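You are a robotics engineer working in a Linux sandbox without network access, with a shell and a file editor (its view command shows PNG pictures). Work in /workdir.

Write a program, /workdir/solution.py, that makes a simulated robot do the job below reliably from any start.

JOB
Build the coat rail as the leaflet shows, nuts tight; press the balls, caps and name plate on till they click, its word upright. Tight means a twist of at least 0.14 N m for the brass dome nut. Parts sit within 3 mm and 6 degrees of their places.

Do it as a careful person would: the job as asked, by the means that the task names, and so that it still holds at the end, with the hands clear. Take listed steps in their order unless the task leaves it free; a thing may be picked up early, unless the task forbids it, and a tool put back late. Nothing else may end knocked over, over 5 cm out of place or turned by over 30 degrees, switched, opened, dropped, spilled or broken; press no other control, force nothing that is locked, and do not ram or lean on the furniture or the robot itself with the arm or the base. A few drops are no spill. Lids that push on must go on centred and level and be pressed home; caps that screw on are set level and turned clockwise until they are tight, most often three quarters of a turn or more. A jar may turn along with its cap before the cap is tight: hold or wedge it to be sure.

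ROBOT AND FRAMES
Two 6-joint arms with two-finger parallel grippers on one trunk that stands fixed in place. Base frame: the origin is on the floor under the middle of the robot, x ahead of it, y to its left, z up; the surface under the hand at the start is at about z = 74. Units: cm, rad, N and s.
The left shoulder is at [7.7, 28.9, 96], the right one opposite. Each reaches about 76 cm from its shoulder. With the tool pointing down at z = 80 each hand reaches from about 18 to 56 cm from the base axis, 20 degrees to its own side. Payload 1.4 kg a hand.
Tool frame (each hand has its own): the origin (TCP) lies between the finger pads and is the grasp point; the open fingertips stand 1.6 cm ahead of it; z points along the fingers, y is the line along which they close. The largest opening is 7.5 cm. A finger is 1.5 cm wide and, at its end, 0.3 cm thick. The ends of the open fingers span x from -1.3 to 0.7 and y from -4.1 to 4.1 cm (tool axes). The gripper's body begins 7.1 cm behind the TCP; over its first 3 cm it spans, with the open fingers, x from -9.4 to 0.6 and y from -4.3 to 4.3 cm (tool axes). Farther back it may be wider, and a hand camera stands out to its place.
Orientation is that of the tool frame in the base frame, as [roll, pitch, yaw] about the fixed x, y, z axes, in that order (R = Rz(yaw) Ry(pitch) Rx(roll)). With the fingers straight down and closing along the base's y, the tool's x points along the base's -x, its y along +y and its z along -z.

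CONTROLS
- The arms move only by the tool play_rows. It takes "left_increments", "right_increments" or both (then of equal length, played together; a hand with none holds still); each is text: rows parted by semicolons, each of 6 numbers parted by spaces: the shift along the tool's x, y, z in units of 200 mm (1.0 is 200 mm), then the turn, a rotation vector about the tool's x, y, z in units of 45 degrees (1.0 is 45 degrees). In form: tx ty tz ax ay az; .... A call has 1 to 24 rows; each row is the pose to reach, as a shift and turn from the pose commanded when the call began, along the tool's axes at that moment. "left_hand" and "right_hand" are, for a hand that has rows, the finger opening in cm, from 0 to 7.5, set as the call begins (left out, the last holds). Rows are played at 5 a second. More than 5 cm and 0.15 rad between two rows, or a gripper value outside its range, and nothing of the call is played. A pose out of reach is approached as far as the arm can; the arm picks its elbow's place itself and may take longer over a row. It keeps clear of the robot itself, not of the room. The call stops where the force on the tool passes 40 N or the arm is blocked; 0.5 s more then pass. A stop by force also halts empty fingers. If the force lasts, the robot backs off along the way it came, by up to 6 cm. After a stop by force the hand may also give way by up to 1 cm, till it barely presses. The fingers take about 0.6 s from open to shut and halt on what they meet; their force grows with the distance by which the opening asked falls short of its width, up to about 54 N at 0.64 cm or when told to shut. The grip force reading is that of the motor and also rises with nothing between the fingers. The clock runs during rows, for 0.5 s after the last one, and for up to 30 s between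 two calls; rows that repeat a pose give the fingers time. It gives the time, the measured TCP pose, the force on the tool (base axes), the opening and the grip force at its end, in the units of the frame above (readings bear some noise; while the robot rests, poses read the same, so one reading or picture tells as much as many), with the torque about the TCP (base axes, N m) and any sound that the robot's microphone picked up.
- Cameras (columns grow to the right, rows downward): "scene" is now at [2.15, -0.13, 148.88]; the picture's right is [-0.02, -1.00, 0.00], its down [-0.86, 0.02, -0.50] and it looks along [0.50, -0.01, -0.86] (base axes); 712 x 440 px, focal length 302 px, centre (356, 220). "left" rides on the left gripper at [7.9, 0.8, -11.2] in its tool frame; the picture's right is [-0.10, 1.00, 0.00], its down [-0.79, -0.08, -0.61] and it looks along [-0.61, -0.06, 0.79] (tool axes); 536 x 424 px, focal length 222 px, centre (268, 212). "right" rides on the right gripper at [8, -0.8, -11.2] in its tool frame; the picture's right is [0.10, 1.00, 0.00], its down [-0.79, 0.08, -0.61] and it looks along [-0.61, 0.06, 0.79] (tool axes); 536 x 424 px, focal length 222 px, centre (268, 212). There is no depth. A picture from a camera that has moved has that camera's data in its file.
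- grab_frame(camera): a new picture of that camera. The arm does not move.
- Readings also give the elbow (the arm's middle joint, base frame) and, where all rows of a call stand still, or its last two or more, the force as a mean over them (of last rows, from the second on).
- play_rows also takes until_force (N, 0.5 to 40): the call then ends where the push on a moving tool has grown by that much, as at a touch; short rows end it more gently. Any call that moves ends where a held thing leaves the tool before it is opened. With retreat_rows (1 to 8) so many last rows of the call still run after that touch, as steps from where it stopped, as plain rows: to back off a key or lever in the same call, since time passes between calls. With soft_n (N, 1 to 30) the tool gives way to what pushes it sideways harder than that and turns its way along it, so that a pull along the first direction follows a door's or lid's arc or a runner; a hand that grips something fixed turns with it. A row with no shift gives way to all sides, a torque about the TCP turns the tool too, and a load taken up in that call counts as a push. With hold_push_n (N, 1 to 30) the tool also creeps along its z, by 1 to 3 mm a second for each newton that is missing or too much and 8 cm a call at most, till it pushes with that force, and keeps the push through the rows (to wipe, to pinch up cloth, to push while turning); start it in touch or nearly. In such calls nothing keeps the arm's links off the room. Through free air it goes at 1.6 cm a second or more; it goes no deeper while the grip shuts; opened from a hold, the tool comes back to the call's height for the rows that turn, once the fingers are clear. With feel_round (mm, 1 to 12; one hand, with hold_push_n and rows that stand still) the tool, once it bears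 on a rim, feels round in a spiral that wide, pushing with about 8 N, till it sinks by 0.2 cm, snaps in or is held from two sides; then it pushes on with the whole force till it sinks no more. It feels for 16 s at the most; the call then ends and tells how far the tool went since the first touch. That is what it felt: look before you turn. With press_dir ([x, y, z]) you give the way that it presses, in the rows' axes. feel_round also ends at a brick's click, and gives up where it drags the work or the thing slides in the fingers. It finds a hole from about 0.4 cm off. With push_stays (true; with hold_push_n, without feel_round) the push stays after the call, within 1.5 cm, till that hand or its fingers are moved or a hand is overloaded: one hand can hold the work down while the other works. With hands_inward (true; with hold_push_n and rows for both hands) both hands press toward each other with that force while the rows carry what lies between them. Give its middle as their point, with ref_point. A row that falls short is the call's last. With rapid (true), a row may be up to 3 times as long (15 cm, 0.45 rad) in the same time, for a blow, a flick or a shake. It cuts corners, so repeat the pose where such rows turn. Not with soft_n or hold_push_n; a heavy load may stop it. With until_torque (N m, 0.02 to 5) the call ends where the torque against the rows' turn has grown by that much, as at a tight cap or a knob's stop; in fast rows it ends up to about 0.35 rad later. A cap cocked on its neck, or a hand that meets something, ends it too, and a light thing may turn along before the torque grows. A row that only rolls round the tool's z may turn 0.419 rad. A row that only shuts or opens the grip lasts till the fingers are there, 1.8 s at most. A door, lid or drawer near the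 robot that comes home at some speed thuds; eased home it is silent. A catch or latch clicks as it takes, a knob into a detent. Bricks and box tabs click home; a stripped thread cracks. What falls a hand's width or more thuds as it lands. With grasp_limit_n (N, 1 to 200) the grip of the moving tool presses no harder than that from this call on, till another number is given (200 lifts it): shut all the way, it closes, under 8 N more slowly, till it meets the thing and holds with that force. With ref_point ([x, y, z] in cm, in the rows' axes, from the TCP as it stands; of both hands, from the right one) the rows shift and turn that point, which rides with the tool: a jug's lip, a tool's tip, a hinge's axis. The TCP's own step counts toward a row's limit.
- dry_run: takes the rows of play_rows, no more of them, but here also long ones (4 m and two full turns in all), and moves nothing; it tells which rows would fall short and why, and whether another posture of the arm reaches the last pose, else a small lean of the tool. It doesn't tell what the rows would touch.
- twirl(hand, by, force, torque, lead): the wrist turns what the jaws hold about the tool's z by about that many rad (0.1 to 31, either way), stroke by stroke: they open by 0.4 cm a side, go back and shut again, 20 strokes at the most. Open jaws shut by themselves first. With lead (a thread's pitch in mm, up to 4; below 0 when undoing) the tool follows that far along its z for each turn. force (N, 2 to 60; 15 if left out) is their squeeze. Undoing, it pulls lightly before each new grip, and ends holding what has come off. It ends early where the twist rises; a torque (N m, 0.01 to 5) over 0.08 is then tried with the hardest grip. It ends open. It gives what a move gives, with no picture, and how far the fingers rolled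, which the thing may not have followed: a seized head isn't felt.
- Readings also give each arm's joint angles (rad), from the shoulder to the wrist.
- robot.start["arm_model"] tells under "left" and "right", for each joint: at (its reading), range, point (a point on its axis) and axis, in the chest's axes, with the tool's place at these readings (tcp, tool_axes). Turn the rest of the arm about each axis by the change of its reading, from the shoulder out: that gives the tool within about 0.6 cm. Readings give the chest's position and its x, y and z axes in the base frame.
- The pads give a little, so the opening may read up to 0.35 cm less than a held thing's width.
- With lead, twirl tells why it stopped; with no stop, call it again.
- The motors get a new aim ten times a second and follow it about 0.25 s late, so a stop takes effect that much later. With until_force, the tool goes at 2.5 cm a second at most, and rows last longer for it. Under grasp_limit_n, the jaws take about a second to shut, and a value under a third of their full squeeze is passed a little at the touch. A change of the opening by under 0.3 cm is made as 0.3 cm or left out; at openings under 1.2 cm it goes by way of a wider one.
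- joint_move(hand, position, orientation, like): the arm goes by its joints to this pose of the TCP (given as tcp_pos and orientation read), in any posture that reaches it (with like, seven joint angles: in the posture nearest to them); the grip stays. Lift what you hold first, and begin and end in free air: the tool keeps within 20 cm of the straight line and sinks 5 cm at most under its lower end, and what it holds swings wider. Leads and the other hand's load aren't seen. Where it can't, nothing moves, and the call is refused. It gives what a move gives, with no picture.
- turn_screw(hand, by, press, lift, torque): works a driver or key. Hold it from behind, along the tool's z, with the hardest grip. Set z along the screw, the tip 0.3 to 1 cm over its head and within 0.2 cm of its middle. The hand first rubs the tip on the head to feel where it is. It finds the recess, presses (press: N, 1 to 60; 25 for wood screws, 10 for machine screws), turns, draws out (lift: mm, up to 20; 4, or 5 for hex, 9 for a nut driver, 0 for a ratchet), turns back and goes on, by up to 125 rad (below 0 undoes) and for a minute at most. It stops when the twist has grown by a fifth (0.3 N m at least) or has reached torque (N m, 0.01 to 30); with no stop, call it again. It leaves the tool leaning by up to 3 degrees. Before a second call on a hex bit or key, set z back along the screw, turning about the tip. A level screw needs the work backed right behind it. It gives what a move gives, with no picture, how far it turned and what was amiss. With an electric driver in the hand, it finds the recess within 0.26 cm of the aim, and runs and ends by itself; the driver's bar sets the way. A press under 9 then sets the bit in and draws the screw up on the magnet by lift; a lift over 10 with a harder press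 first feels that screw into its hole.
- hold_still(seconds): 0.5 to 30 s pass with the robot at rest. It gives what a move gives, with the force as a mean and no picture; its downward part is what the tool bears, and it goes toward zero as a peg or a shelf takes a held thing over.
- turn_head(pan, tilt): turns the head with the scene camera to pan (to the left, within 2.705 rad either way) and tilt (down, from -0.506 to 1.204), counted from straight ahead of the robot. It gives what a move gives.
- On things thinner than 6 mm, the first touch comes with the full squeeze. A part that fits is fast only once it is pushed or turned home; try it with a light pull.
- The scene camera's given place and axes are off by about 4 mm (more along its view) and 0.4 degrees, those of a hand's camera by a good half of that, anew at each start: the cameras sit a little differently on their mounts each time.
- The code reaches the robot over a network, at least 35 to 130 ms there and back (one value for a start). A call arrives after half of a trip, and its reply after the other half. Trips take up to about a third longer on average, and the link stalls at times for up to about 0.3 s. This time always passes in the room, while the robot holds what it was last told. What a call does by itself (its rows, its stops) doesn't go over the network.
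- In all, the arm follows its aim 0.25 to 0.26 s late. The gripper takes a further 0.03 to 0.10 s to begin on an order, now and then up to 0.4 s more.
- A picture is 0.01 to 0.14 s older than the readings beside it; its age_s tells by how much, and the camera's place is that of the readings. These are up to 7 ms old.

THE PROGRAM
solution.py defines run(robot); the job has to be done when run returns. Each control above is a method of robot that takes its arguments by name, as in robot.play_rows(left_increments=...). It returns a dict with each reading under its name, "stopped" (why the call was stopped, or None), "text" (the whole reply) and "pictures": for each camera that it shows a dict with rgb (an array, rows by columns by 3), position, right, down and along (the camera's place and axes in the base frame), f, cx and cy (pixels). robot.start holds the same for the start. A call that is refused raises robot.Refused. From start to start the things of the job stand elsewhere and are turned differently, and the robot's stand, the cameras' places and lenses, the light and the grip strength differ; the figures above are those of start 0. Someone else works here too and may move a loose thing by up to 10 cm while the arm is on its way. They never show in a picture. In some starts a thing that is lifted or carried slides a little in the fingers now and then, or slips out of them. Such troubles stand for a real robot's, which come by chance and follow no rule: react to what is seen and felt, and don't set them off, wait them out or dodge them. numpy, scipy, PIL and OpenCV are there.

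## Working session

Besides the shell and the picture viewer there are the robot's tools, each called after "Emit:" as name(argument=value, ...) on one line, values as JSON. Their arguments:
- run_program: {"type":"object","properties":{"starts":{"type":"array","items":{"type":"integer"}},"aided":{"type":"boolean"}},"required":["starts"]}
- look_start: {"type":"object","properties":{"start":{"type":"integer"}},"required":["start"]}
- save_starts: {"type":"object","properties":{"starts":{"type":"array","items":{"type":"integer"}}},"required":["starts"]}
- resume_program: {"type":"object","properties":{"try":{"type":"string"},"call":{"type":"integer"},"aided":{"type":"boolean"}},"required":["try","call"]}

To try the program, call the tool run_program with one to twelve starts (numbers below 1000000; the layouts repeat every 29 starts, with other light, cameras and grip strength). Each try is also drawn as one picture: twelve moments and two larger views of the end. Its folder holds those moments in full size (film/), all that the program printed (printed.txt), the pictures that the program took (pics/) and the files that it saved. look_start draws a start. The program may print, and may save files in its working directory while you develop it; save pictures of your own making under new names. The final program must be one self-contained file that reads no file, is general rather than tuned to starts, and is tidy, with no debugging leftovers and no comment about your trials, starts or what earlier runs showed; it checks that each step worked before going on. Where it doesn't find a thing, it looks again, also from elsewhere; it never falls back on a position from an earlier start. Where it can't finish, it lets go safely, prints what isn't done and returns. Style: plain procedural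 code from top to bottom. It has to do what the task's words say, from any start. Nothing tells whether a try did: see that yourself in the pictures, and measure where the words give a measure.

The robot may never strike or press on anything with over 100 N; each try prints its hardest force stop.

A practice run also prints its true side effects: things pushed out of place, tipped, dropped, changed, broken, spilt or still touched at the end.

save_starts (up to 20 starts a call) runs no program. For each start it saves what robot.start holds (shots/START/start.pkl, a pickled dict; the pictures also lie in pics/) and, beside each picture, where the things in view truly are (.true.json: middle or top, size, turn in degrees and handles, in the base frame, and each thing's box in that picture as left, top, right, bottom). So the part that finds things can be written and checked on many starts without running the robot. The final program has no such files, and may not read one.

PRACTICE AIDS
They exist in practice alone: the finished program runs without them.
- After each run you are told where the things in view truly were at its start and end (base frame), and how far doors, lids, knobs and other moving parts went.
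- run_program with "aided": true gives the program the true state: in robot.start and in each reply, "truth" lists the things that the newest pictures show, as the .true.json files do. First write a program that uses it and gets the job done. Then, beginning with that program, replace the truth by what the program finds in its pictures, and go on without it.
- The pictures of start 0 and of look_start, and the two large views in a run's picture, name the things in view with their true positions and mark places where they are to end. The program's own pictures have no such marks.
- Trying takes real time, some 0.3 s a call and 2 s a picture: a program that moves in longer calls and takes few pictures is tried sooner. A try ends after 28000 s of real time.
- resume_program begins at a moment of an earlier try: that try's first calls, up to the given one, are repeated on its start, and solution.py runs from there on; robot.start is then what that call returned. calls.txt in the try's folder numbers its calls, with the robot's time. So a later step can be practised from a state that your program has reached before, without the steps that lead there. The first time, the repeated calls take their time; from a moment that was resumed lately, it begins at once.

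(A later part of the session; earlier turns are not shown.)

```bash
cd /workdir/dev; cat m1_base.py m1b_shapes.py
```

```text
"""Builds the coat rail: back plates, hooks, nuts, balls, caps and name plate.

The arms' readings are off by millimetres and degrees, so the program first
calibrates both arms from their own cameras.  Every part is then found with
the head camera, measured with a hand camera just before it is taken, turned
upright on the table where need be, fitted by feel and checked by sight.
Lengths are in cm, angles in rad, forces in N.
"""
from types import SimpleNamespace

import cv2
import numpy as np
from scipy import sparse
from scipy.optimize import least_squares, minimize
from scipy.spatial.transform import Rotation

cv2.setNumThreads(1)

# Everything that the program knows about the robot and the table.
W = SimpleNamespace()

TABLE = 74.0
UP = np.array([0.0, 0.0, 1.0])
SIDE = {"left": 1, "right": -1}


class Trouble(Exception):
    """A step did not work."""


# ---------------------------------------------------------------- geometry

def rot(axis, angle):
    """Rotation matrices about a coordinate axis."""
    angle = np.asarray(angle, float)
    i, j = (axis + 1) % 3, (axis + 2) % 3
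    m = np.zeros(angle.shape + (3, 3))
    m[..., axis, axis] = 1
    m[..., i, i] = m[..., j, j] = np.cos(angle)
    m[..., j, i] = np.sin(angle)
    m[..., i, j] = -m[..., j, i]
    return m


def turn(vector):
    return Rotation.from_rotvec(vector).as_matrix()


def turn_of(matrix):
    return Rotation.from_matrix(matrix).as_rotvec()


def pose(position=(0, 0, 0), axes=np.eye(3)):
    """4 x 4 poses from positions and axes (either may be a stack)."""
    position, axes = np.asarray(position, float), np.asarray(axes, float)
    t = np.zeros(np.broadcast_shapes(position.shape[:-1], axes.shape[:-2]) + (4, 4))
    t[..., :3, :3], t[..., :3, 3], t[..., 3, 3] = axes, position, 1
    return t


def inverse(t):
    axes = np.swapaxes(t[..., :3, :3], -1, -2)
    return pose(-(axes @ t[..., :3, 3:])[..., 0], axes)


def apply(t, points):
    """Points of a pose's own frame, in the outer frame."""
    points = np.asarray(points, float)
    if points.ndim == 1:
        return t[..., :3, :3] @ points + t[..., :3, 3]
    return points @ np.swapaxes(t[..., :3, :3], -1, -2) + t[..., None, :3, 3]


def shifted(t, by):
    """A pose moved along the base axes."""
    return pose(t[..., :3, 3] + by, t[..., :3, :3])


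def unit(v):
    return v / (np.linalg.norm(v, axis=-1, keepdims=True) + 1e-12)


def wrap(angle):
    return (angle + np.pi) % (2 * np.pi) - np.pi


def yaw_of(t):
    return np.arctan2(t[..., 1, 0], t[..., 0, 0])


def pointing(yaw, pitch=0.0, lean=0.0):
    """Tool axes: fingers down, facing yaw, pitched that way and leant sideways."""
    return rot(2, yaw) @ rot(1, -np.asarray(pitch)) @ rot(0, lean) @ np.diag([-1.0, 1, -1])


# -------------------------------------------------------------- kinematics
# Joints: azimuth, shoulder, elbow, wrist pitch, wrist lean, wrist roll.

UPPER_ARM, FOREARM, WRIST, HAND = 26.4, np.array([-6, 0, 24.5]), 7.4, np.array([4.4, 0, 16.63])
STRAIGHT = np.arctan2(-FOREARM[0], FOREARM[2])
LOWEST = np.array([-2.4, -0.7, 0.52, -1.5, -1.2, -2.0])
HIGHEST = np.array([2.4, 1.9, 2.5, 1.5, 1.2, 2.0])
STIFFNESS = np.array([330, 380, 250, 15, 12.5, 10])
# Where a hand's camera sits in the tool frame, before calibration.
MOUNT = {"left": pose([7.95, 0.78, -11.21], turn([-0.4965, -0.548, 1.6012])),
         "right": pose([7.95, -0.78, -11.21], turn([-0.533, -0.4838, 1.415]))}


def arm_base(hand):
    return np.array([6.0, 30.0 * SIDE[hand], 96.0])


def forward(hand, q):
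    axes = rot(2, q[..., 0])
    p = arm_base(hand) + axes @ [2.0, 0, 0]
    for joint, link in ((1, UPPER_ARM * UP), (2, FOREARM), (3, WRIST * UP)):
        axes = axes @ rot(1, q[..., joint])
        p = p + axes @ link
    axes = axes @ rot(0, q[..., 4]) @ rot(2, q[..., 5])
    return pose(p + axes @ HAND, axes)


def backward(hand, t):
    """Joint angles for tool poses; the arm is stretched out where they are out of reach."""
    w = apply(t, -HAND) - arm_base(hand)
    azimuth = np.arctan2(w[..., 1], w[..., 0])
    m = rot(2, -azimuth) @ t[..., :3, :3]
    pitch = np.arctan2(m[..., 0, 2], m[..., 2, 2]) % (2 * np.pi)
    x = np.hypot(w[..., 0], w[..., 1]) - 2 - WRIST * np.sin(pitch)
    z = w[..., 2] - WRIST * np.cos(pitch)
    fore = np.linalg.norm(FOREARM)
    cosine = (x * x + z * z - UPPER_ARM ** 2 - fore ** 2) / (2 * UPPER_ARM * fore)
    bend = np.arccos(np.clip(cosine, -1, 1))
    shoulder = np.arctan2(x, z) - np.arctan2(fore * np.sin(bend), UPPER_ARM + fore * np.cos(bend))
    elbow = bend + STRAIGHT
    return np.stack([azimuth, shoulder, elbow, pitch - shoulder - elbow,
                     -np.arcsin(np.clip(m[..., 1, 2], -1, 1)),
                     np.arctan2(m[..., 1, 0], m[..., 1, 1])], -1)


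def sag(q):
    """How far the links hang beyond their motors under their own weight."""
    upper, fore, wrist = np.moveaxis(np.cumsum(q[..., 1:4], -1), -1, 0)
    ahead = (rot(1, wrist) @ rot(0, q[..., 4]))[..., 2]
    load4 = 0.73 * np.sin(wrist) + 0.71 * ahead[..., 0]
    load3 = load4 + 4.57 * np.sin(fore) - 1.12 * np.cos(fore)
    load = np.stack([0 * upper, load3 + 7.75 * np.sin(upper), load3, load4,
                     -0.71 * ahead[..., 1] * np.cos(wrist), 0 * upper], -1)
    return np.radians(load * [0, 0.04, 0.045, 0.31, 0.57, 0]
                      + np.tanh(20 * load) * [0, 0.18, 0.08, 0.105, 0.055, 0])


def offset(errors):
    """How far an arm seems shifted as a whole.

    An arm's errors are 6 joint offsets, the shift and turn of its camera, and
    the shift and tilt of its base.  The readings make up for the shift that
    the joint offsets give the tool in a middling posture."""
    made_up = [[0, 8, 30.4, 24, 0, 0], [-36, 0, 0, 0, 16.6, -4.4], [0, 34, 20, -4.4, 0, 0]] @ errors[:6]
    return made_up + errors[12:15] + [0.15, 0, -0.13]


def footing(hand, errors):
    tilt = rot(0, errors[15]) @ rot(1, errors[16] - 0.012)
    return pose(arm_base(hand) + offset(errors), tilt) @ pose(-arm_base(hand))


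def folded(q, errors, undo=False):
    """Joint angles with the elbow bent by what the offset takes from the reach, the more so the straighter it is."""
    lack = (offset(errors) @ rot(2, q[..., 0])[..., :1])[..., 0] ** 2 / 51.6 ** 2
    bend = q[..., 2] - STRAIGHT
    share = np.sin(bend / 2) ** 2 + 1e-9
    if undo:
        root = np.sqrt(np.maximum((share + lack) ** 2 - 4 * lack, 0))
        share = (share + lack + root) / 2 * (root > 0.7 * np.sqrt(lack)) * (bend > 0)
    else:
        share = np.minimum(share + lack / share - lack, 1)
    return q + (2 * np.arcsin(np.sqrt(share)) - bend)[..., None] * [0, -0.49, 1, -0.51, 0, 0]


def true_pose(hand, q, errors=None):
    """The tool's true pose at these motor angles."""
    errors = W.errors[hand] if errors is None else errors
    q = folded(q, errors) + errors[:6]
    return footing(hand, errors) @ forward(hand, q + sag(q))


def mount(hand, errors=None):
    errors = W.errors[hand] if errors is None else errors
    return shifted(MOUNT[hand] @ pose(axes=turn(errors[9:12])), errors[6:9])


def motors_for(hand, t):
    errors = W.errors[hand]
    q = backward(hand, inverse(footing(hand, errors)) @ t)
    return folded(q - sag(q) - errors[:6], errors, undo=True)


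def joint_room(q):
    """The least distance of the joints from their ends; below 0 is out of reach."""
    return np.minimum(q - LOWEST, HIGHEST - q).min(-1)


def read_pose(hand):
    axes = Rotation.from_euler("xyz", W.reply[hand + "_orientation"]).as_matrix()
    return pose(W.reply[hand + "_tcp_pos"], axes)


def motors(hand):
    return backward(hand, read_pose(hand))


def tool(hand):
    return true_pose(hand, motors(hand))


def force(hand):
    return np.array(W.reply[hand + "_contact_force"], float)


def gap(hand):
    return W.reply[hand + "_finger_gap"]


# ------------------------------------------------------------------ motion

def steps_between(poses):
    """Shift and turn from each pose of a path to the next."""
    shift = np.linalg.norm(np.diff(poses[:, :3, 3], axis=0), axis=1)
    return shift, Rotation.from_matrix((inverse(poses[:-1]) @ poses[1:])[:, :3, :3]).magnitude()


def line(start, end, step=1.0, swing=0.1):
    """Poses on the straight way from one to the other, without the first."""
    shift, spin = end[:3, 3] - start[:3, 3], turn_of(end[:3, :3] @ start[:3, :3].T)
    n = int(max(np.linalg.norm(shift) / step, np.linalg.norm(spin) / swing) + 0.999) or 1
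    part = np.arange(1, n + 1)[:, None] / n
    return pose(start[:3, 3] + part * shift, turn(part * spin) @ start[:3, :3])


def play(hand, path, opening=None, free=True, **options):
    """Plays true tool poses as rows.  Returns whether all of them were played.

    W.aim holds the pose that the motors were last told.  After a move through
    free air it is drawn toward the reading, so that repeating a pose closes in
    on it."""
    rows = forward(hand, motors_for(hand, np.asarray(path)))
    shift, spin = steps_between(np.concatenate([W.aim[hand][None], rows]))
    most = 0.44 if options.get("rapid") else 0.145
    if shift.max() > 4.8 or spin.max() > most:
        ends = zip([W.aim[hand]] + list(rows), rows)
        rows = np.concatenate([line(a, b, 4.8, most) for a, b in ends])
    if opening is not None:
        options[hand + "_hand"] = float(np.clip(opening, 0, 7.5))
    for first in range(0, len(rows), 24):
        batch = rows[first:first + 24]
        local = inverse(W.aim[hand]) @ batch
        numbers = np.c_[local[:, :3, 3] / 20, turn_of(local[:, :3, :3]) / (np.pi / 4)]
        options[hand + "_increments"] = ";".join(" ".join("%.5f" % x for x in row) for row in numbers)
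        W.reply = W.robot.play_rows(**options)
        options.pop(hand + "_hand", None)
        W.snapped |= "snap" in W.reply["text"] or "click" in W.reply["text"]
        if W.reply["stopped"] or "out of reach" in W.reply["text"]:
            W.aim[hand] = read_pose(hand)
            return False
        W.aim[hand] = batch[-1]
    if free:
        reading = read_pose(hand)
        spin = turn_of(reading[:3, :3] @ W.aim[hand][:3, :3].T)
        W.aim[hand] = pose((W.aim[hand][:3, 3] + reading[:3, 3]) / 2, turn(spin / 2) @ W.aim[hand][:3, :3])
    return True


def aimed(hand):
    """The true pose that the hand was last sent to."""
    return true_pose(hand, backward(hand, W.aim[hand]))


def settle(hand, target, within=0.06, point=(0, 0, 0), tries=6):
    """Repeats a pose in free air till a point of the tool rests that near its place."""
    for _ in range(tries):
        if np.linalg.norm((apply(tool(hand), point) - apply(target, point)) * [1, 1, 0.6]) < within:
            break
        play(hand, [target])


def pushing(hand, t, push):
    """The pose to send a hand to, for its soft joints to hold the tool at t and to push with this force."""
    q = motors_for(hand, t)
    levers = (true_pose(hand, q + 0.01 * np.eye(6)) - true_pose(hand, q))[:, :3, 3]
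    return true_pose(hand, q + levers @ push / STIFFNESS)


def parking(hand):
    """A pose that leaves the head's view free.  A wall stands close on the right."""
    yaw, out = (1.6, 32) if hand == "left" else (-0.45, 22)
    return pose(arm_base(hand) + rot(2, yaw) @ [out, 0, 2], pointing(yaw, 0.1))


def begin(robot):
    W.robot, W.reply = robot, robot.start
    W.errors = {hand: np.zeros(17) for hand in SIDE}
    W.aim = {hand: read_pose(hand) for hand in SIDE}
    W.head_error = np.zeros(6)
    W.parts, W.fitted, W.held, W.working = [], [], None, None
    # Whether the part of the present step has gone on, whether it snapped, and where it was last lost.
    W.fast, W.snapped, W.lost = False, False, None
    # What was taken for a part from afar, but was none.
    W.mirages = []
    # After a mishap, choices are varied at random by this whim.
    W.rng, W.whim = np.random.default_rng(0), 0.0


# ------------------------------------------------------------------ shapes
# A shape is a list of convex pieces, each given by its corners.

def lathe(profile, at=(0, 0, 0), n=20):
    """A round piece from its (radius, height) profile."""
    around = np.linspace(0, 2 * np.pi, n, endpoint=False)
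    return np.array([(r * np.cos(a), r * np.sin(a), z) for r, z in profile for a in around]) + at


def slab(half_x, half_y, low, high, radius=0.0, at=(0, 0, 0)):
    """A box whose upright edges are rounded."""
    corner = lathe([(radius, low), (radius, high)], n=16 if radius else 1)
    return np.concatenate([corner + [sx * (half_x - radius), sy * (half_y - radius), 0]
                           for sx in (1, -1) for sy in (1, -1)]) + at


def tube(spine, radius):
    """Pieces of a round rod that bends in the xz plane."""
    spine = np.asarray(spine, float)
    along = np.gradient(spine, axis=0)
    rings = [lathe([(radius, 0)], n=12) @ rot(1, np.arctan2(d[0], d[2])).T + p for p, d in zip(spine, along)]
    return [np.r_[a, b] for a, b in zip(rings, rings[1:])]


# A finger, level by level from its tip: z, least x, its thickness there, and that at its other edge.
FINGER = np.array([[1.6, -0.9, 0.2, 0.2], [1.2, -1.3, 0.27, 0.27], [0, -2.2, 0.5, 0.5], [-1.2, -3.2, 0.8, 0.9],
                   [-2.6, -4.5, 1.15, 1.5], [-3.8, -6.0, 1.5, 2.2], [-4.8, -8.0, 1.8, 2.8], [-5.5, -9.4, 2.0, 3.2],
                   [-7.0, -9.4, 2.0, 3.2]])
FINGER_EDGE = 0.7


def finger_shape(opening):
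    levels = [np.array([(x, opening / 2 + y, z) for x in (least, FINGER_EDGE) for y in (0, thick)])
              for z, least, _, thick in FINGER]
    return [np.r_[a, b] * [1, side, 1] for a, b in zip(levels, levels[1:]) for side in (1, -1)]


# Every part's frame has its origin on the underside, and in the finished rail
# the rail's axes: x away from the robot, y along the rail, z up.
HOOK_TIP = np.array([-4.28, 0, 6.0])
HOOK_SPINE = [(-4.05, 0, 0.58), (-4.85, 0, 0.58), (-5.46, 0, 0.85), (-6.04, 0, 1.6), (-6.23, 0, 2.5),
              (-6.0, 0, 3.4), (-5.38, 0, 4.1), (-4.58, 0, 4.8), (-4.28, 0, 5.45)]
HOOK_PIN = lathe([(0.25, 0), (0.25, 0.75)], HOOK_TIP)
# The round parts' profiles, and the radii of the hole and of the flat ring on their undersides.
ROUND = {"nut": [(1, 0), (1.05, 0.1), (1.05, 1.05), (0.95, 1.31), (0.63, 1.6), (0.3, 1.7)],
         "ball": [(0.7, 0), (0.98, 0.25), (1.1, 0.6), (1.1, 1.36), (0.96, 1.73), (0.55, 2.02)],
         "cap": [(1.03, 0), (1.03, 0.92), (0.8, 1.18)]}
UNDERSIDES = {"nut": (0.29, 0.5, 0.8), "ball": (0.29, 0.5, 0.55), "cap": (0.62, 0.76, 0.88)}
SHAPES = {
    "plate": [slab(3.88, 1.69, 0, 0.4, 0.7)],
    "hook": [slab(3.24, 0.9, 0, 0.43, 0.55, (-1.75, 0, 0)), *tube(HOOK_SPINE, 0.46),
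             lathe([(0.46, -0.6), (0.6, -0.15), (0.6, 0)], HOOK_TIP)],
    "name": [slab(1.3, 2.77, 0, 1.0)],
    **{kind: [lathe(profile)] for kind, profile in ROUND.items()}}
MIDDLE = {kind: (np.concatenate(shape).min(0) + np.concatenate(shape).max(0)) / 2 for kind, shape in SHAPES.items()}
# The ways in which a part lies still, the upright one first.
RESTS = {"plate": [np.eye(3)],
         "hook": [np.eye(3), rot(0, 1.65), rot(0, -1.65)],
         "name": [np.eye(3), rot(1, np.pi), rot(1, np.pi / 2), rot(1, -np.pi / 2)],
         **{kind: [np.eye(3), rot(1, np.pi / 2), rot(1, -np.pi / 2), rot(1, np.pi)] for kind in ROUND}}

# The frames of the fixtures lie in the middle of their tops.
RAIL_TOP, STATIONS, SCREWS = 76.6, (14.5, 6.5, -6.5, -14.5), (19.22, -19.22)
STUD_X, PIN_X, SCREW_X = 1.71, -0.69, -0.09
STUD = lathe([(0.29, 0), (0.29, 1.38), (0.21, 1.48)])
PIN = lathe([(0.21, 0), (0.21, 0.88), (0.13, 0.98)])
SCREW = lathe([(0.52, 0), (0.52, 0.41)])
CLIP = slab(0.55, 1.94, 0, 0.3)
STEEL = ([STUD + [STUD_X, y, 0] for y in STATIONS] + [PIN + [PIN_X, y, 0] for y in STATIONS]
         + [SCREW + [SCREW_X, y, 0] for y in SCREWS] + [CLIP + [SCREW_X, 0, 0]])
# Half sizes of the table top, the rail's jig, the plates' rack and the caps' peg board.
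TOP, JIG, RACK, BOARD = (41.5, 80.0), (6.7, 23.0), (4.0, 14.7), (10.65, 8.05)
FIXTURES = {
    "table": [slab(*TOP, -9, 0), slab(90, 5, -9, 90, at=(0, -85.5, 0))],
    "rail": [slab(5, 21.15, -3, 0), slab(*JIG, -3, -2), slab(4, 22.8, -3, -0.6),
             *(slab(6.7, 3.5, -3, -0.6, at=(0, y, 0)) for y in (16.9, -16.9)), *STEEL],
    "rack": [slab(*RACK, -1, 0), *(slab(0.38, 14.5, -1, 0.9, at=(x, 0, 0)) for x in (2.45, -2.45))],
    "board": [slab(*BOARD, -1, 0), *(slab(0.6, 0.6, -1, 1.0, at=(5.35 * x, 5.35 * y, 0))
                                     for x in (-1.5, -0.5, 0.5, 1.5) for y in (-1, 0, 1))]}
# The leaflet leans back from its lower edge.
SHEET = np.array([[0, 21, 0], [0, -21, 0], [14.85, -21, 25.7], [14.85, 21, 25.7]])
# The platform that the arms stand on, the robot's column and the arms' bases, in the base frame.
BODY = [slab(12.9, 43.9, 78.2, 86.8, at=(5, 0, 0)), slab(10, 10, 0, 150),
        *(slab(7, 7, 86, 103, at=(6, y, 0)) for y in (30, -30))]
```

```bash
cd /workdir/dev; cat m7_space.py m90_plan.py
```

```text
# ------------------------------------------------- keeping clear of things

def boxes_of(shape, t, rounded=0.0):
    """Boxes round a shape's pieces: frame, half sizes and the radius of the edges."""
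    halves = [np.ptp(piece, axis=0) / 2 for piece in shape]
    return [(t @ pose(piece.min(0) + half), half, rounded * half.min()) for piece, half in zip(shape, halves)]


def part_boxes(parts, *but):
    return [box for part in parts if not any(part is one for one in but)
            for box in boxes_of(SHAPES[part.kind], part.pose, 0.8)]


def fixed_boxes():
    boxes = [box for name, shape in FIXTURES.items() for box in boxes_of(shape, getattr(W, name))]
    boxes += boxes_of([slab(1.5, 21.5, 0, 30.5, at=(0.7, 0, 0))], W.leaflet @ pose(axes=rot(1, np.pi / 6)))
    return boxes + boxes_of(BODY, np.eye(4)) + part_boxes(W.fitted)


def obstacles(*but):
    return fixed_boxes() + part_boxes(W.parts, *but)


def hand_balls(opening):
    """Spheres (x, y, z, radius) that fill the fingers, the gripper's body, the wrist and the camera."""
    balls = []
    for z in (1.5, 1.1, 0.6, 0, -0.8, -1.7, -2.8, -4, -5.3):
        least, thin, thick = (np.interp(-z, -FINGER[:, 0], column) for column in FINGER.T[1:])
        n = int((FINGER_EDGE - least - thick) / max(thin, 0.6)) + 2
        row = np.linspace((least + thin / 2, thin / 2), (FINGER_EDGE - thick / 2, thick / 2), n)
        balls += [(x, side * (opening / 2 + radius), z, radius) for side in (1, -1) for x, radius in row]
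    balls += [(x, y, -7.6, 1.6) for x in (-7.9, -5.5, -3.1, -0.8) for y in (-2.9, -1, 1, 2.9)]
    balls += [(-4.4, 0, z, 3.6) for z in (-11, -15, -19, -23)] + [(x, 0, -11.7, 1.1) for x in (0, 2, 4, 6)]
    return np.array(balls + [(8.4, 0, -11.6, 2.0)])


def part_balls(kind, t):
    """Spheres along a part's surface."""
    points = np.concatenate(SHAPES[kind])
    points = points[np.unique(np.round(points / 0.8), axis=0, return_index=True)[1]]
    if kind in ("plate", "name"):
        points = np.concatenate([MIDDLE[kind] + (points - MIDDLE[kind]) * [a, b, 1] for a in (1, 0.4) for b in (1, 0.4)])
    return np.c_[apply(t, points), np.zeros(len(points))]


def clearance(t, balls, boxes, most=2.0):
    """How far spheres that ride on poses stay from the boxes, up to a most."""
    points = apply(t, balls[:, :3]).reshape(-1, 3)
    radii = np.tile(balls[:, 3], len(points) // len(balls))
    least = np.full(len(points), most)
    order = np.argsort(points[:, 2] - radii)
    points, radii = points[order], radii[order]
    low, high = points.min(0) - radii.max(), points.max(0) + radii.max()
    for frame, half, radius in boxes:
        middle, reach = frame[:3, 3], np.abs(frame[:3, :3]) @ half + most
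        if (middle + reach > low).all() and (middle - reach < high).all():
            n = np.searchsorted(points[:, 2] - radii, middle[2] + reach[2])
            near = np.flatnonzero((np.abs(points[:n, 0] - middle[0]) < reach[0] + radii[:n])
                                  & (np.abs(points[:n, 1] - middle[1]) < reach[1] + radii[:n]))
            out = np.abs((points[near] - middle) @ frame[:3, :3]) - half + radius
            far = np.linalg.norm(np.maximum(out, 0), axis=1) + np.minimum(out.max(1), 0) - radius - radii[near]
            least[order[near]] = np.minimum(least[order[near]], far)
    return least.reshape(t.shape[:-2] + (-1,)).min(-1)


def carried_balls(hand, opening=None):
    """The spheres of a hand and of what it holds."""
    balls = hand_balls(gap(hand) if opening is None else opening)
    if W.held and W.held.hand == hand:
        balls = np.r_[balls, part_balls(W.held.kind, W.held.in_hand)]
    return balls


# --------------------------------------------------------------- travelling

def other(hand):
    return "right" if hand == "left" else "left"


def reach_room(hand, t):
    """How far the joints are from their ends at these poses; below 0 is out of reach or near the other hand."""
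    apart = np.linalg.norm((t - parking(other(hand)))[..., :2, 3], axis=-1)
    return np.where(apart > 20, joint_room(motors_for(hand, t)), -1)


def in_reach(hand, t, room=0.05):
    return reach_room(hand, t) > room


def joint_path(hand, corners, step, spin):
    """True poses along straight ways in the joints, spaced evenly in time."""
    fine = np.concatenate([np.linspace(a, b, 30, endpoint=False) for a, b in zip(corners, corners[1:])] + [corners[-1:]])
    shifts, turns = steps_between(true_pose(hand, fine))
    time = np.r_[0, np.cumsum(np.maximum(shifts / step, turns / spin) + 1e-9)]
    paces = np.arange(int(time[-1]) + 3)
    paces = np.minimum(np.minimum(0.5 + 0.5 * paces, 0.2 + 0.35 * paces[::-1]), 1)
    at = np.cumsum(paces) / paces.sum() * time[-1]
    return true_pose(hand, np.stack([np.interp(at, time, joint) for joint in fine.T], 1))


def raised(hand, t, by):
    """Joint angles with the tool that much higher, and drawn in or out as far as the reach requires."""
    outward = unit((t[:3, 3] - arm_base(hand)) * [1, 1, 0])
    q = motors_for(hand, shifted(t, by * UP + np.outer([0, -0.25, 0.25, -0.5, 0.5, -1, 1, -1.5], by * outward)))
    return q[np.argmax(joint_room(q) > 0)] if (joint_room(q) > 0).any() else motors_for(hand, t)


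def route(hand, target, balls, boxes):
    """The joint corners of the lowest way that keeps clear of the boxes, and by how much it does."""
    start, best = aimed(hand), (-np.inf, None)
    ends = np.minimum(clearance(np.array([start, target]), balls, boxes) - 0.25, 1.3)
    heights = np.array([start[2, 3], target[2, 3]])
    for level in [0, *(heights.min() + np.array([1.5, 3, 5, 7, 9, 12, 16, 20, 25]))]:
        rises = np.maximum(level - heights, 0)
        corners = np.array([motors_for(hand, start), raised(hand, start, rises[0]),
                            raised(hand, target, rises[1]), motors_for(hand, target)])
        path = joint_path(hand, corners, 0.8, 0.06)
        away = [np.linalg.norm(path[:, :3, 3] - end[:3, 3], axis=1) for end in (start, target)]
        needed = np.minimum(np.minimum(ends[0] + 0.1 * away[0], ends[1] + 0.1 * away[1]), 1.3)
        spare = (clearance(path, balls, boxes) - needed).min()
        if spare > best[0] + 0.05:
            best = spare, corners
        if spare > 0:
            break
    return best[1], best[0]


def travel(hand, target, opening=None):
    """Takes a hand to a pose over and round whatever is in the way."""
    if not in_reach(hand, target, 0):
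        raise Trouble("a place is out of reach")
    if W.working != hand:
        park()
        W.working = hand
    corners, spare = route(hand, target, carried_balls(hand, opening), obstacles())
    if spare < -1.2:
        raise Trouble("there is no clear way")
    path = joint_path(hand, corners, 3.0 if W.held else 4.5, 0.14)
    if not play(hand, np.r_[path, path[-1:]], opening) and np.linalg.norm((tool(hand) - target)[:3, 3]) > 1.5:
        raise Trouble("the arm was stopped on its way")


def park():
    if W.working:
        travel(W.working, parking(W.working))
    W.working = None


def aimed_at(hand, point, rolls, near, far):
    """Random tool poses with these rolls, whose camera has a point in its free field at such a distance."""
    n, outward = len(rolls), np.arctan2(*(point - arm_base(hand))[1::-1])
    axes = pointing(outward, W.rng.uniform(-0.5, 1.1, n), W.rng.uniform(-0.5, 0.5, n)) @ rot(2, rolls)
    camera = pose(axes=axes) @ mount(hand)
    ray = unit(camera[:, :3, :3] @ W.rng.uniform([-0.5, -0.62, 1], [0.5, -0.42, 1], (n, 3))[..., None] @ [1])
    t = pose(point - ray * W.rng.uniform(near, far, (n, 1)) - camera[:, :3, 3], axes)
    return t[in_reach(hand, t, 0.08) & (np.abs(motors_for(hand, t)[:, 4]) < 0.45) & (ray[:, 2] < -0.3)]


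def viewpoints(hand, point, count, overhead):
    """Tool poses from which a hand's camera has free and well spread views of a point, close by or from high above."""
    t = aimed_at(hand, point, W.rng.uniform(-1.7, 1.7, 2000), *((27, 36) if overhead else (14, 28)))[:500]
    boxes = obstacles()
    t = t[clearance(t, hand_balls(4), boxes) > 1.5] if len(t) else t
    if not len(t):
        raise Trouble("a place cannot be looked at")
    eyes = (t @ mount(hand))[:, :3, 3] - point
    sights = pose(point + unit(eyes)[:, None] * np.arange(2, 12, 0.7)[:, None])
    hidden = clearance(sights, np.zeros((1, 4)), boxes).min(1) < 0.4
    q, last, chosen, steep = motors_for(hand, t), motors(hand), [], unit(eyes)[:, 2]
    cost = np.linalg.norm(eyes, axis=1) / 7 + 3 * hidden + 3 * ramp(steep, 0.55, 0.2) + 2 * ramp(q[:, 2], 1, 0.6)
    for _ in range(count):
        apart = np.arccos(np.clip(unit(eyes) @ unit(eyes[chosen]).T, -1, 1)).min(1, initial=0.9)
        chosen.append(np.argmin(cost + 0.3 * np.abs(q - last).max(1) - 4 * apart - 15 * overhead * steep))
        last = q[chosen[-1]]
    return t[chosen]


def look_round(hand, point, count, overhead=False):
    views = []
    for t in viewpoints(hand, point, count, overhead):
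        travel(hand, t, 4)
        views.append(prepare(grab(hand)))
    return views


def look_from_head():
    park()
    return prepare(grab("scene"))


def calibration_tour(hand):
    """Poses of all kinds from which a hand's camera sees the fixtures."""
    spots = [apply(W.rail, [-2, y * SIDE[hand], 0]) for y in (15, 5, -5)]
    spots += [W.rack[:3, 3], apply(W.rack, [0, 9, 0])] if hand == "left" else [W.board[:3, 3]] * 2
    boxes, poses, n, rng = obstacles(), [], 500, W.rng
    for k, roll in enumerate(np.linspace(-1.7, 1.7, 16)):
        spot = spots[3 * k % 5]
        outward = np.arctan2(*(spot - arm_base(hand))[1::-1])
        axes = pointing(outward, rng.uniform(-0.3, 0.8, n), rng.uniform(-0.35, 0.35, n)) @ rot(2, roll)
        camera = pose(axes=axes) @ MOUNT[hand]
        ray = unit(camera[:, :3, 2] - 0.5 * camera[:, :3, 1])
        t = pose(spot + rng.normal(size=(n, 3)) * [2, 2, 0] - ray * rng.uniform(19, 28, (n, 1)) - camera[:, :3, 3], axes)
        t = t[in_reach(hand, t, 0.1) & (t[:, 2, 3] > 84) & (ray[:, 2] < -0.7)][:40]
        poses += list(t[clearance(t, hand_balls(7.5) + [0, 0, 0, 2.5], boxes) > 1.9][:1]) if len(t) else []
    return poses


def survey():
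    """Finds the fixtures and the parts with the head, which then stays as it is.  Returns its picture."""
    for pan, tilt in ((0.25, 1.0), (0.1, 1.05), (0.4, 0.95), (0.25, 1.15), (0.2, 0.85)):
        W.robot.turn_head(pan=pan, tilt=tilt)
        W.reply = W.robot.hold_still(seconds=0.5)
        view = look_from_head()
        try:
            find_fixtures(view)
        except Trouble:
            continue
        W.parts = find_parts(view)
        return view
    raise Trouble("the rail, the rack or the peg board is not to be seen")


def calibrate():
    """Finds the errors of the arms and the head, and with them the true places of the fixtures."""
    for hand in SIDE:
        play(hand, joint_path(hand, np.array([motors(hand), motors_for(hand, parking(hand))]), 4.5, 0.14))
    views = [survey()]
    for _ in range(3):
        for hand in SIDE:
            for t in calibration_tour(hand):
                try:
                    travel(hand, t)
                    views.append(grab(hand))
                except Trouble:
                    lift(hand, 3)
        if adjust_bundle(views):
            find_fixtures(views[0])
            W.parts = find_parts(views[0])
            near = [prepare(view) for view in views[1::2]]
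            t, quality = fit(near, landmarks(0, 30), W.rail, [0.5, 0.5, 0.15, 1e-3, 1e-3, 0.02], (10, 6, 4, 2.5), slack=5e-4)
            note("rail", (inverse(W.rail) @ t)[:3, 3], yaw_of(t) - yaw_of(W.rail), quality)
            W.rail = t
            return
    raise Trouble("the arms could not be calibrated")


# ------------------------------------------------------------------- grips

# In the tool frame: where the pads meet a part, the fingers' corners, and spheres
# at the gripper's body and camera, which are the first to touch a floor.
PAD = np.array([-0.1, 0, 1.05])
TIPS = np.array([[0.7, 0, 1.6], [-0.9, 0, 1.6], [-1.3, 0, 1.2]])
BULK = np.array([[-9.4, 4.3, -5.5, 0.5], [-9.4, -4.3, -5.5, 0.5], [8.4, 0, -11.6, 2.4]])
# The turns about its own axis that leave a part as it is, clockwise.
TURNS = {"plate": pose(axes=rot(2, [0, np.pi])), "hook": pose()[None], "name": pose()[None],
         **{kind: pose(axes=rot(2, -np.radians(np.arange(0, 360, 10)))) for kind in ROUND}}


def tip_height(t):
    return apply(t, TIPS)[..., 2].min(-1)


def level_grip(t, floor):
    """Whether the fingers close level and the rest of the hand stays above a floor."""
    return ((apply(t, BULK[:, :3])[..., 2] - BULK[:, 3]).min(-1) > floor) & (np.abs(t[..., 2, 1]) < 0.2)


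def grips_on(kind, contact, width, yaws, pitches, low=0.2, cost=0.0, final=True, slant=0.0):
    """Grips round a point of a part, with the fingers at least low above whatever side it rests on."""
    yaw, pitch = (np.radians(angles).ravel() for angles in np.meshgrid(yaws, pitches))
    t = pose(contact, rot(1, slant) @ pointing(yaw, pitch)) @ pose(-PAD)
    for rest in RESTS[kind]:
        lying = resting(kind, rest, np.zeros(3)) @ t
        rise = np.maximum(low - tip_height(lying), 0)
        t = shifted(t, np.outer(rise * level_grip(lying, -rise), rest[2]))
    grips = np.recarray(len(t), [("pose", float, (4, 4)), ("width", float), ("cost", float), ("final", bool)])
    grips.pose, grips.width, grips.cost = t, width, cost + 0.5 * np.minimum(np.abs(pitch - 0.2), 1)
    grips.final = final & level_grip(t, 0)
    return grips


def all_grips():
    steep, all_round, sideways = np.arange(-30, 51, 10), np.arange(-170, 181, 10), np.r_[-140:-39:10, 60:141:10]
    collar = grips_on("hook", HOOK_TIP - [0, 0, 0.2], 1.2, np.arange(0, 360, 22.5), np.arange(-30, 81, 10), 0.1, 1, False)
    grips = {
        "plate": [grips_on("plate", [x, 0, 0.2], 3.36, [0], steep, low, abs(x) + cost)
                  for x in (0, -1, 1) for low, cost in ((-0.25, 0), (-0.03, 2.5))],
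        "hook": [grips_on("hook", [-1.9, 0, 0.2], 1.8, [0, 180], steep, -0.03),
                 collar[clearance(collar.pose, hand_balls(1.9), boxes_of(SHAPES["hook"], pose(), 0.9)) > 0.1],
                 grips_on("hook", HOOK_TIP + [0, 0, 0.1], 1.2, [90, 270], sideways, 0.1, 1, False),
                 *(grips_on("hook", HOOK_SPINE[i], 0.95, [90, 270], sideways, 0.1, 2, False, slant) for i, slant in ((6, 0.8), (2, -0.9)))],
        "nut": [grips_on("nut", [0, 0, 0.65], 2.14, [0], all_round)],
        "ball": [grips_on("ball", [0, 0, 0.85], 2.2, [0], all_round, 0.25)],
        "cap": [grips_on("cap", [0, 0, 0.5], 2.05, [0], all_round)],
        "name": [grips_on("name", [0, 0, 0.5], 5.54, [0, 180], all_round),
                 grips_on("name", [0, 0, 0.5], 2.6, [90, 270], steep)]}
    return {kind: np.concatenate(sets).view(np.recarray) for kind, sets in grips.items()}


GRIPS = all_grips()
CRAMPED = 8


def hand_room(tools, opening, boxes, heights=(0.3,), stride=1):
    """How clear the hand is at these heights above tool poses, with a margin round its bulk."""
    balls = hand_balls(opening)[::-stride]
    balls[:, 3] += 0.5 * ramp(balls[:, 2], -1, -10)
    return np.concatenate([clearance(shifted(tools[i:i + 400, None], np.outer(heights, UP)), balls, boxes, 0.6).min(1)
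                           for i in range(0, len(tools), 400)])


def effort(hand, tools, widths, boxes, possible=True, rough=False):
    """How awkward it is to grip at these tool poses: above CRAMPED the fingers may scrape, infinite cannot be done."""
    cost = np.where(np.broadcast_to(possible, tools.shape[:-2]), 0.0, np.inf)
    for height in (0, 2.5):
        which = np.isfinite(cost)
        room = reach_room(hand, shifted(tools[which], height * UP))
        cost[which] += np.where(room > (0.005 if W.held else 0.04), 0.7 * ramp(room, 0.4, 0), np.inf)
    for width in np.unique(widths):
        which = np.isfinite(cost) & (widths == width)
        if which.any():
            loose = hand_room(tools[which], width + 1.6, boxes, stride=3 if rough else 1)
            tight = loose if rough else hand_room(tools[which], width + 0.7, boxes, (0.3, 1.2, 2.4))
            scrape = np.where(tight > (0.12 if rough else -0.4), CRAMPED + 40 * (0.12 - tight), np.inf)
            cost[which] += 2 * ramp(loose, 0.25, -0.2) + np.where(tight > 0.12, 0, scrape)
    return cost


def opening_for(t, width, boxes):
    """How wide to open the fingers round a part at this tool pose."""
    for spare, margin in ((1.5, 0.18), (0.85, 0.05)):
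        if hand_room(t[None], width + spare, boxes, (0.3, 1.2, 2.4))[0] > margin:
            return width + spare
    return width + 0.5


def over(floor, tools):
    """Tool poses raised as far as their fingers would reach below a floor, and by how much."""
    rise = np.maximum(floor - tip_height(tools), 0)
    return shifted(tools, rise[..., None] * UP), rise


def free_strokes(cost):
    """For each turn of a hand about a nut, how many steps it can go on clockwise, and the cost of such strokes."""
    ahead = np.array([np.roll(cost, -i, -1) for i in range(19)])
    steps = 4 + np.cumprod(ahead[5:] < CRAMPED, 0).sum(0)
    return steps, ahead[:5].max(0) + 20 / steps


def seat_effort(hand, kind, seat, grips, boxes):
    """The costs of fitting a part, for each grip and each turn of the part."""
    tools = over(seat[2, 3], (seat @ TURNS[kind])[None] @ grips.pose[:, None])[0]
    cost = effort(hand, tools, grips.width[:, None], boxes, grips.final[:, None])
    return free_strokes(cost)[1] if kind == "nut" else cost


def put_effort(hand, places, grips, boxes, rough=False):
    """The tool poses and costs of putting a part on the table, and how far it is left to drop."""
    tools, drop = over(TABLE, places[..., None, :, :] @ grips.pose)
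    possible = (drop < 0.33) & level_grip(tools, TABLE) if rough else (drop < 1) & level_grip(tools, TABLE - 1)
    return tools, effort(hand, tools, grips.width, boxes, possible, rough) + 3 * drop + 10 * ramp(drop, 0.33, 1), drop


def free_spots(kind, boxes):
    """Well spread places on the table that have room for a part, and how crowded they are."""
    size = np.linalg.norm((np.concatenate(SHAPES[kind]) - MIDDLE[kind])[:, :2], axis=1).max()
    spots = level_grid(pose([44, 0, TABLE]), 21, 66, 1.5).reshape(-1, 3)
    distance = np.hypot(spots[:, 0] - 6, np.abs(spots[:, 1]) - 30)
    spots = spots[on_table(spots, size + 3) & (distance < 56)]
    room = clearance(pose(spots + 0.3 * UP), np.zeros((1, 4)), boxes[1:], size + 6) - size
    liking, chosen = room - 0.03 * np.abs(spots[:, 1]) - 0.05 * spots[:, 0] + W.rng.random(len(room)) * W.whim, []
    liking[room < 1.5] = -np.inf
    while np.isfinite(liking.max()) and len(chosen) < 30:
        chosen.append(liking.argmax())
        spacing = 5 if abs(spots[chosen[-1], 1]) < 15 else 9
        liking[np.linalg.norm(spots - spots[chosen[-1]], axis=1) < spacing] = -np.inf
    return spots[chosen], ramp(room[chosen], 6, 1)


def staging(part, to_seat, boxes):
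    """Ways of putting a part down to take it anew, till it is in a grip that suits its seat.

    Returns the poses on the table, the cost from each on, and the cost from each hand and grip on."""
    kind, grips = part.kind, GRIPS[part.kind]
    overturned = part.pose[2, 2] < 0.4
    rests = np.array(RESTS[kind] if overturned else RESTS[kind][:1])
    leans = np.array([0, 0.22, -0.22] if overturned and kind not in ("plate", "hook") else [0])
    axes = rot(2, np.radians(np.arange(0, 360, 30))) @ rot(1, leans)[:, None] @ rests[:, None, None]
    spots, crowding = free_spots(kind, boxes)
    places = resting(kind, axes, spots[:, None, None, None])
    # The axes are hand, spot, rest, lean, yaw and grip.
    put, drop = map(np.array, zip(*[put_effort(hand, places, grips, boxes, True)[1:] for hand in SIDE]))
    take = np.where(drop < 0.06, put + grips.cost, np.inf)[:, :, :, :1]
    to_put = np.full(to_seat.shape, np.inf)
    for _ in range(4):
        onward = np.where(rests[:, 2:, 2] > 0.9, np.minimum(to_seat, to_put)[:, None], to_put[:, None])
        rest_of_way = (take + onward[:, None, :, None, None]).min((0, 5))
        if kind in ROUND:
            standing = np.abs(rests[:, 2, 2]) > 0.9
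            rest_of_way[:, standing] = rest_of_way[:, standing].min(-1, keepdims=True)
        rest_of_way = rest_of_way + 2.5 + crowding[:, None, None, None] + 3 * np.abs(leans)[:, None]
        to_put = (put + rest_of_way[..., None]).min((1, 2, 3, 4))
    return places.reshape(-1, 4, 4), rest_of_way.ravel(), to_put


def stands_level(part):
    """Whether a part is upright on something flat, and so fit to go straight to its seat."""
    middle = middle_of(part)
    return (part.pose[2, 2] > 0.993 and abs(part.pose[2, 3] - floor_under(part.kind, middle)) < 0.45
            and (part.kind == "plate" or not within(middle, W.rack, np.add(RACK, 0.8))))


def is_on(part, seat):
    """Whether a part lies on its seat, though maybe not yet fast."""
    off = inverse(seat) @ part.pose
    turned = abs(wrap(yaw_of(off) * len(TURNS[part.kind]))) / len(TURNS[part.kind])
    height = 0.45 if part.kind in ("plate", "hook") else 0.9
    return np.hypot(*off[:2, 3]) < 0.6 and abs(off[2, 3]) < height and off[2, 2] > 0.985 and turned < 0.15


def take_effort(part, hands, boxes):
    """The tool poses and costs of taking a part, for each hand, each turn of the part and each grip."""
    kind, grips = part.kind, GRIPS[part.kind]
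    lowest = apply(part.pose, np.concatenate(SHAPES[kind]))[:, 2].min()
    lying = shifted(part.pose, np.clip(floor_under(kind, middle_of(part)) - lowest, 0, 0.3) * UP)
    tools = (lying @ TURNS[kind])[:, None] @ grips.pose
    boxes = boxes + (boxes_of(SHAPES[kind], lying, 0.9) if kind == "hook" else [])
    cost = np.array([effort(hand, tools, grips.width, boxes, level_grip(tools, TABLE) & (hand in hands)) for hand in SIDE])
    return tools, cost + grips.cost + 4 * np.abs(tools[..., 2, 1])


def in_the_way(part):
    """The loose parts that lie on a part, or else those that keep the fingers from it."""
    others = [one for one in without(W.parts, part) if np.linalg.norm(middle_of(one) - middle_of(part)) < 25]
    if part.kind in ("plate", "name"):
        riders = [one for one in others if one.kind in ROUND and middle_of(one)[2] > middle_of(part)[2] + 0.2
                  and within(middle_of(one), part.pose, SHAPES[part.kind][0].max(0)[:2] + 0.85)]
        if riders:
            return riders
    now = take_effort(part, SIDE, obstacles(part))[1].min()
    if now < CRAMPED:
        return []
    tools, free = take_effort(part, SIDE, fixed_boxes())
    _, turned, grip = np.unravel_index(free.argmin(), free.shape)
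    return [one for one in others if free.min() + 4 < now and hand_room(
        tools[turned, grip][None], GRIPS[part.kind].width[grip] + 0.7, part_boxes([one]), (0.3, 1.2, 2.4))[0] < 0.12]


def plan(part, seat, hands):
    """The best way to take a part with one of these hands; with no seat it is only to be put aside.

    The plan's places are None if the part can go straight to its seat."""
    kind, grips, boxes = part.kind, GRIPS[part.kind], obstacles(part)
    tools, take = take_effort(part, hands, boxes)
    take += W.rng.random(take.shape) * W.whim
    if not np.isfinite(take).any():
        return None
    to_seat, total = np.zeros((2, len(grips))), np.full(take.shape, np.inf)
    if seat is not None:
        to_seat = np.array([seat_effort(hand, kind, seat, grips, boxes).min(1) for hand in SIDE])
        total = take + to_seat[:, None] if stands_level(part) or is_on(part, seat) else total
    places = onward = None
    if not total.min() < take.min() + to_seat.min() + 2.5:
        *ways, to_put = staging(part, to_seat, boxes)
        if (take + to_put[:, None]).min() < total.min():
            total, (places, onward) = take + to_put[:, None], ways
    if not np.isfinite(total.min()):
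        return None
    hand, turned, grip = np.unravel_index(total.argmin(), total.shape)
    return SimpleNamespace(hand=list(SIDE)[hand], pose=part.pose @ TURNS[kind][turned], grip=grips[grip:grip + 1].copy(),
                           opening=opening_for(tools[turned, grip], grips.width[grip], boxes),
                           places=places, onward=onward, cost=total.min())
```

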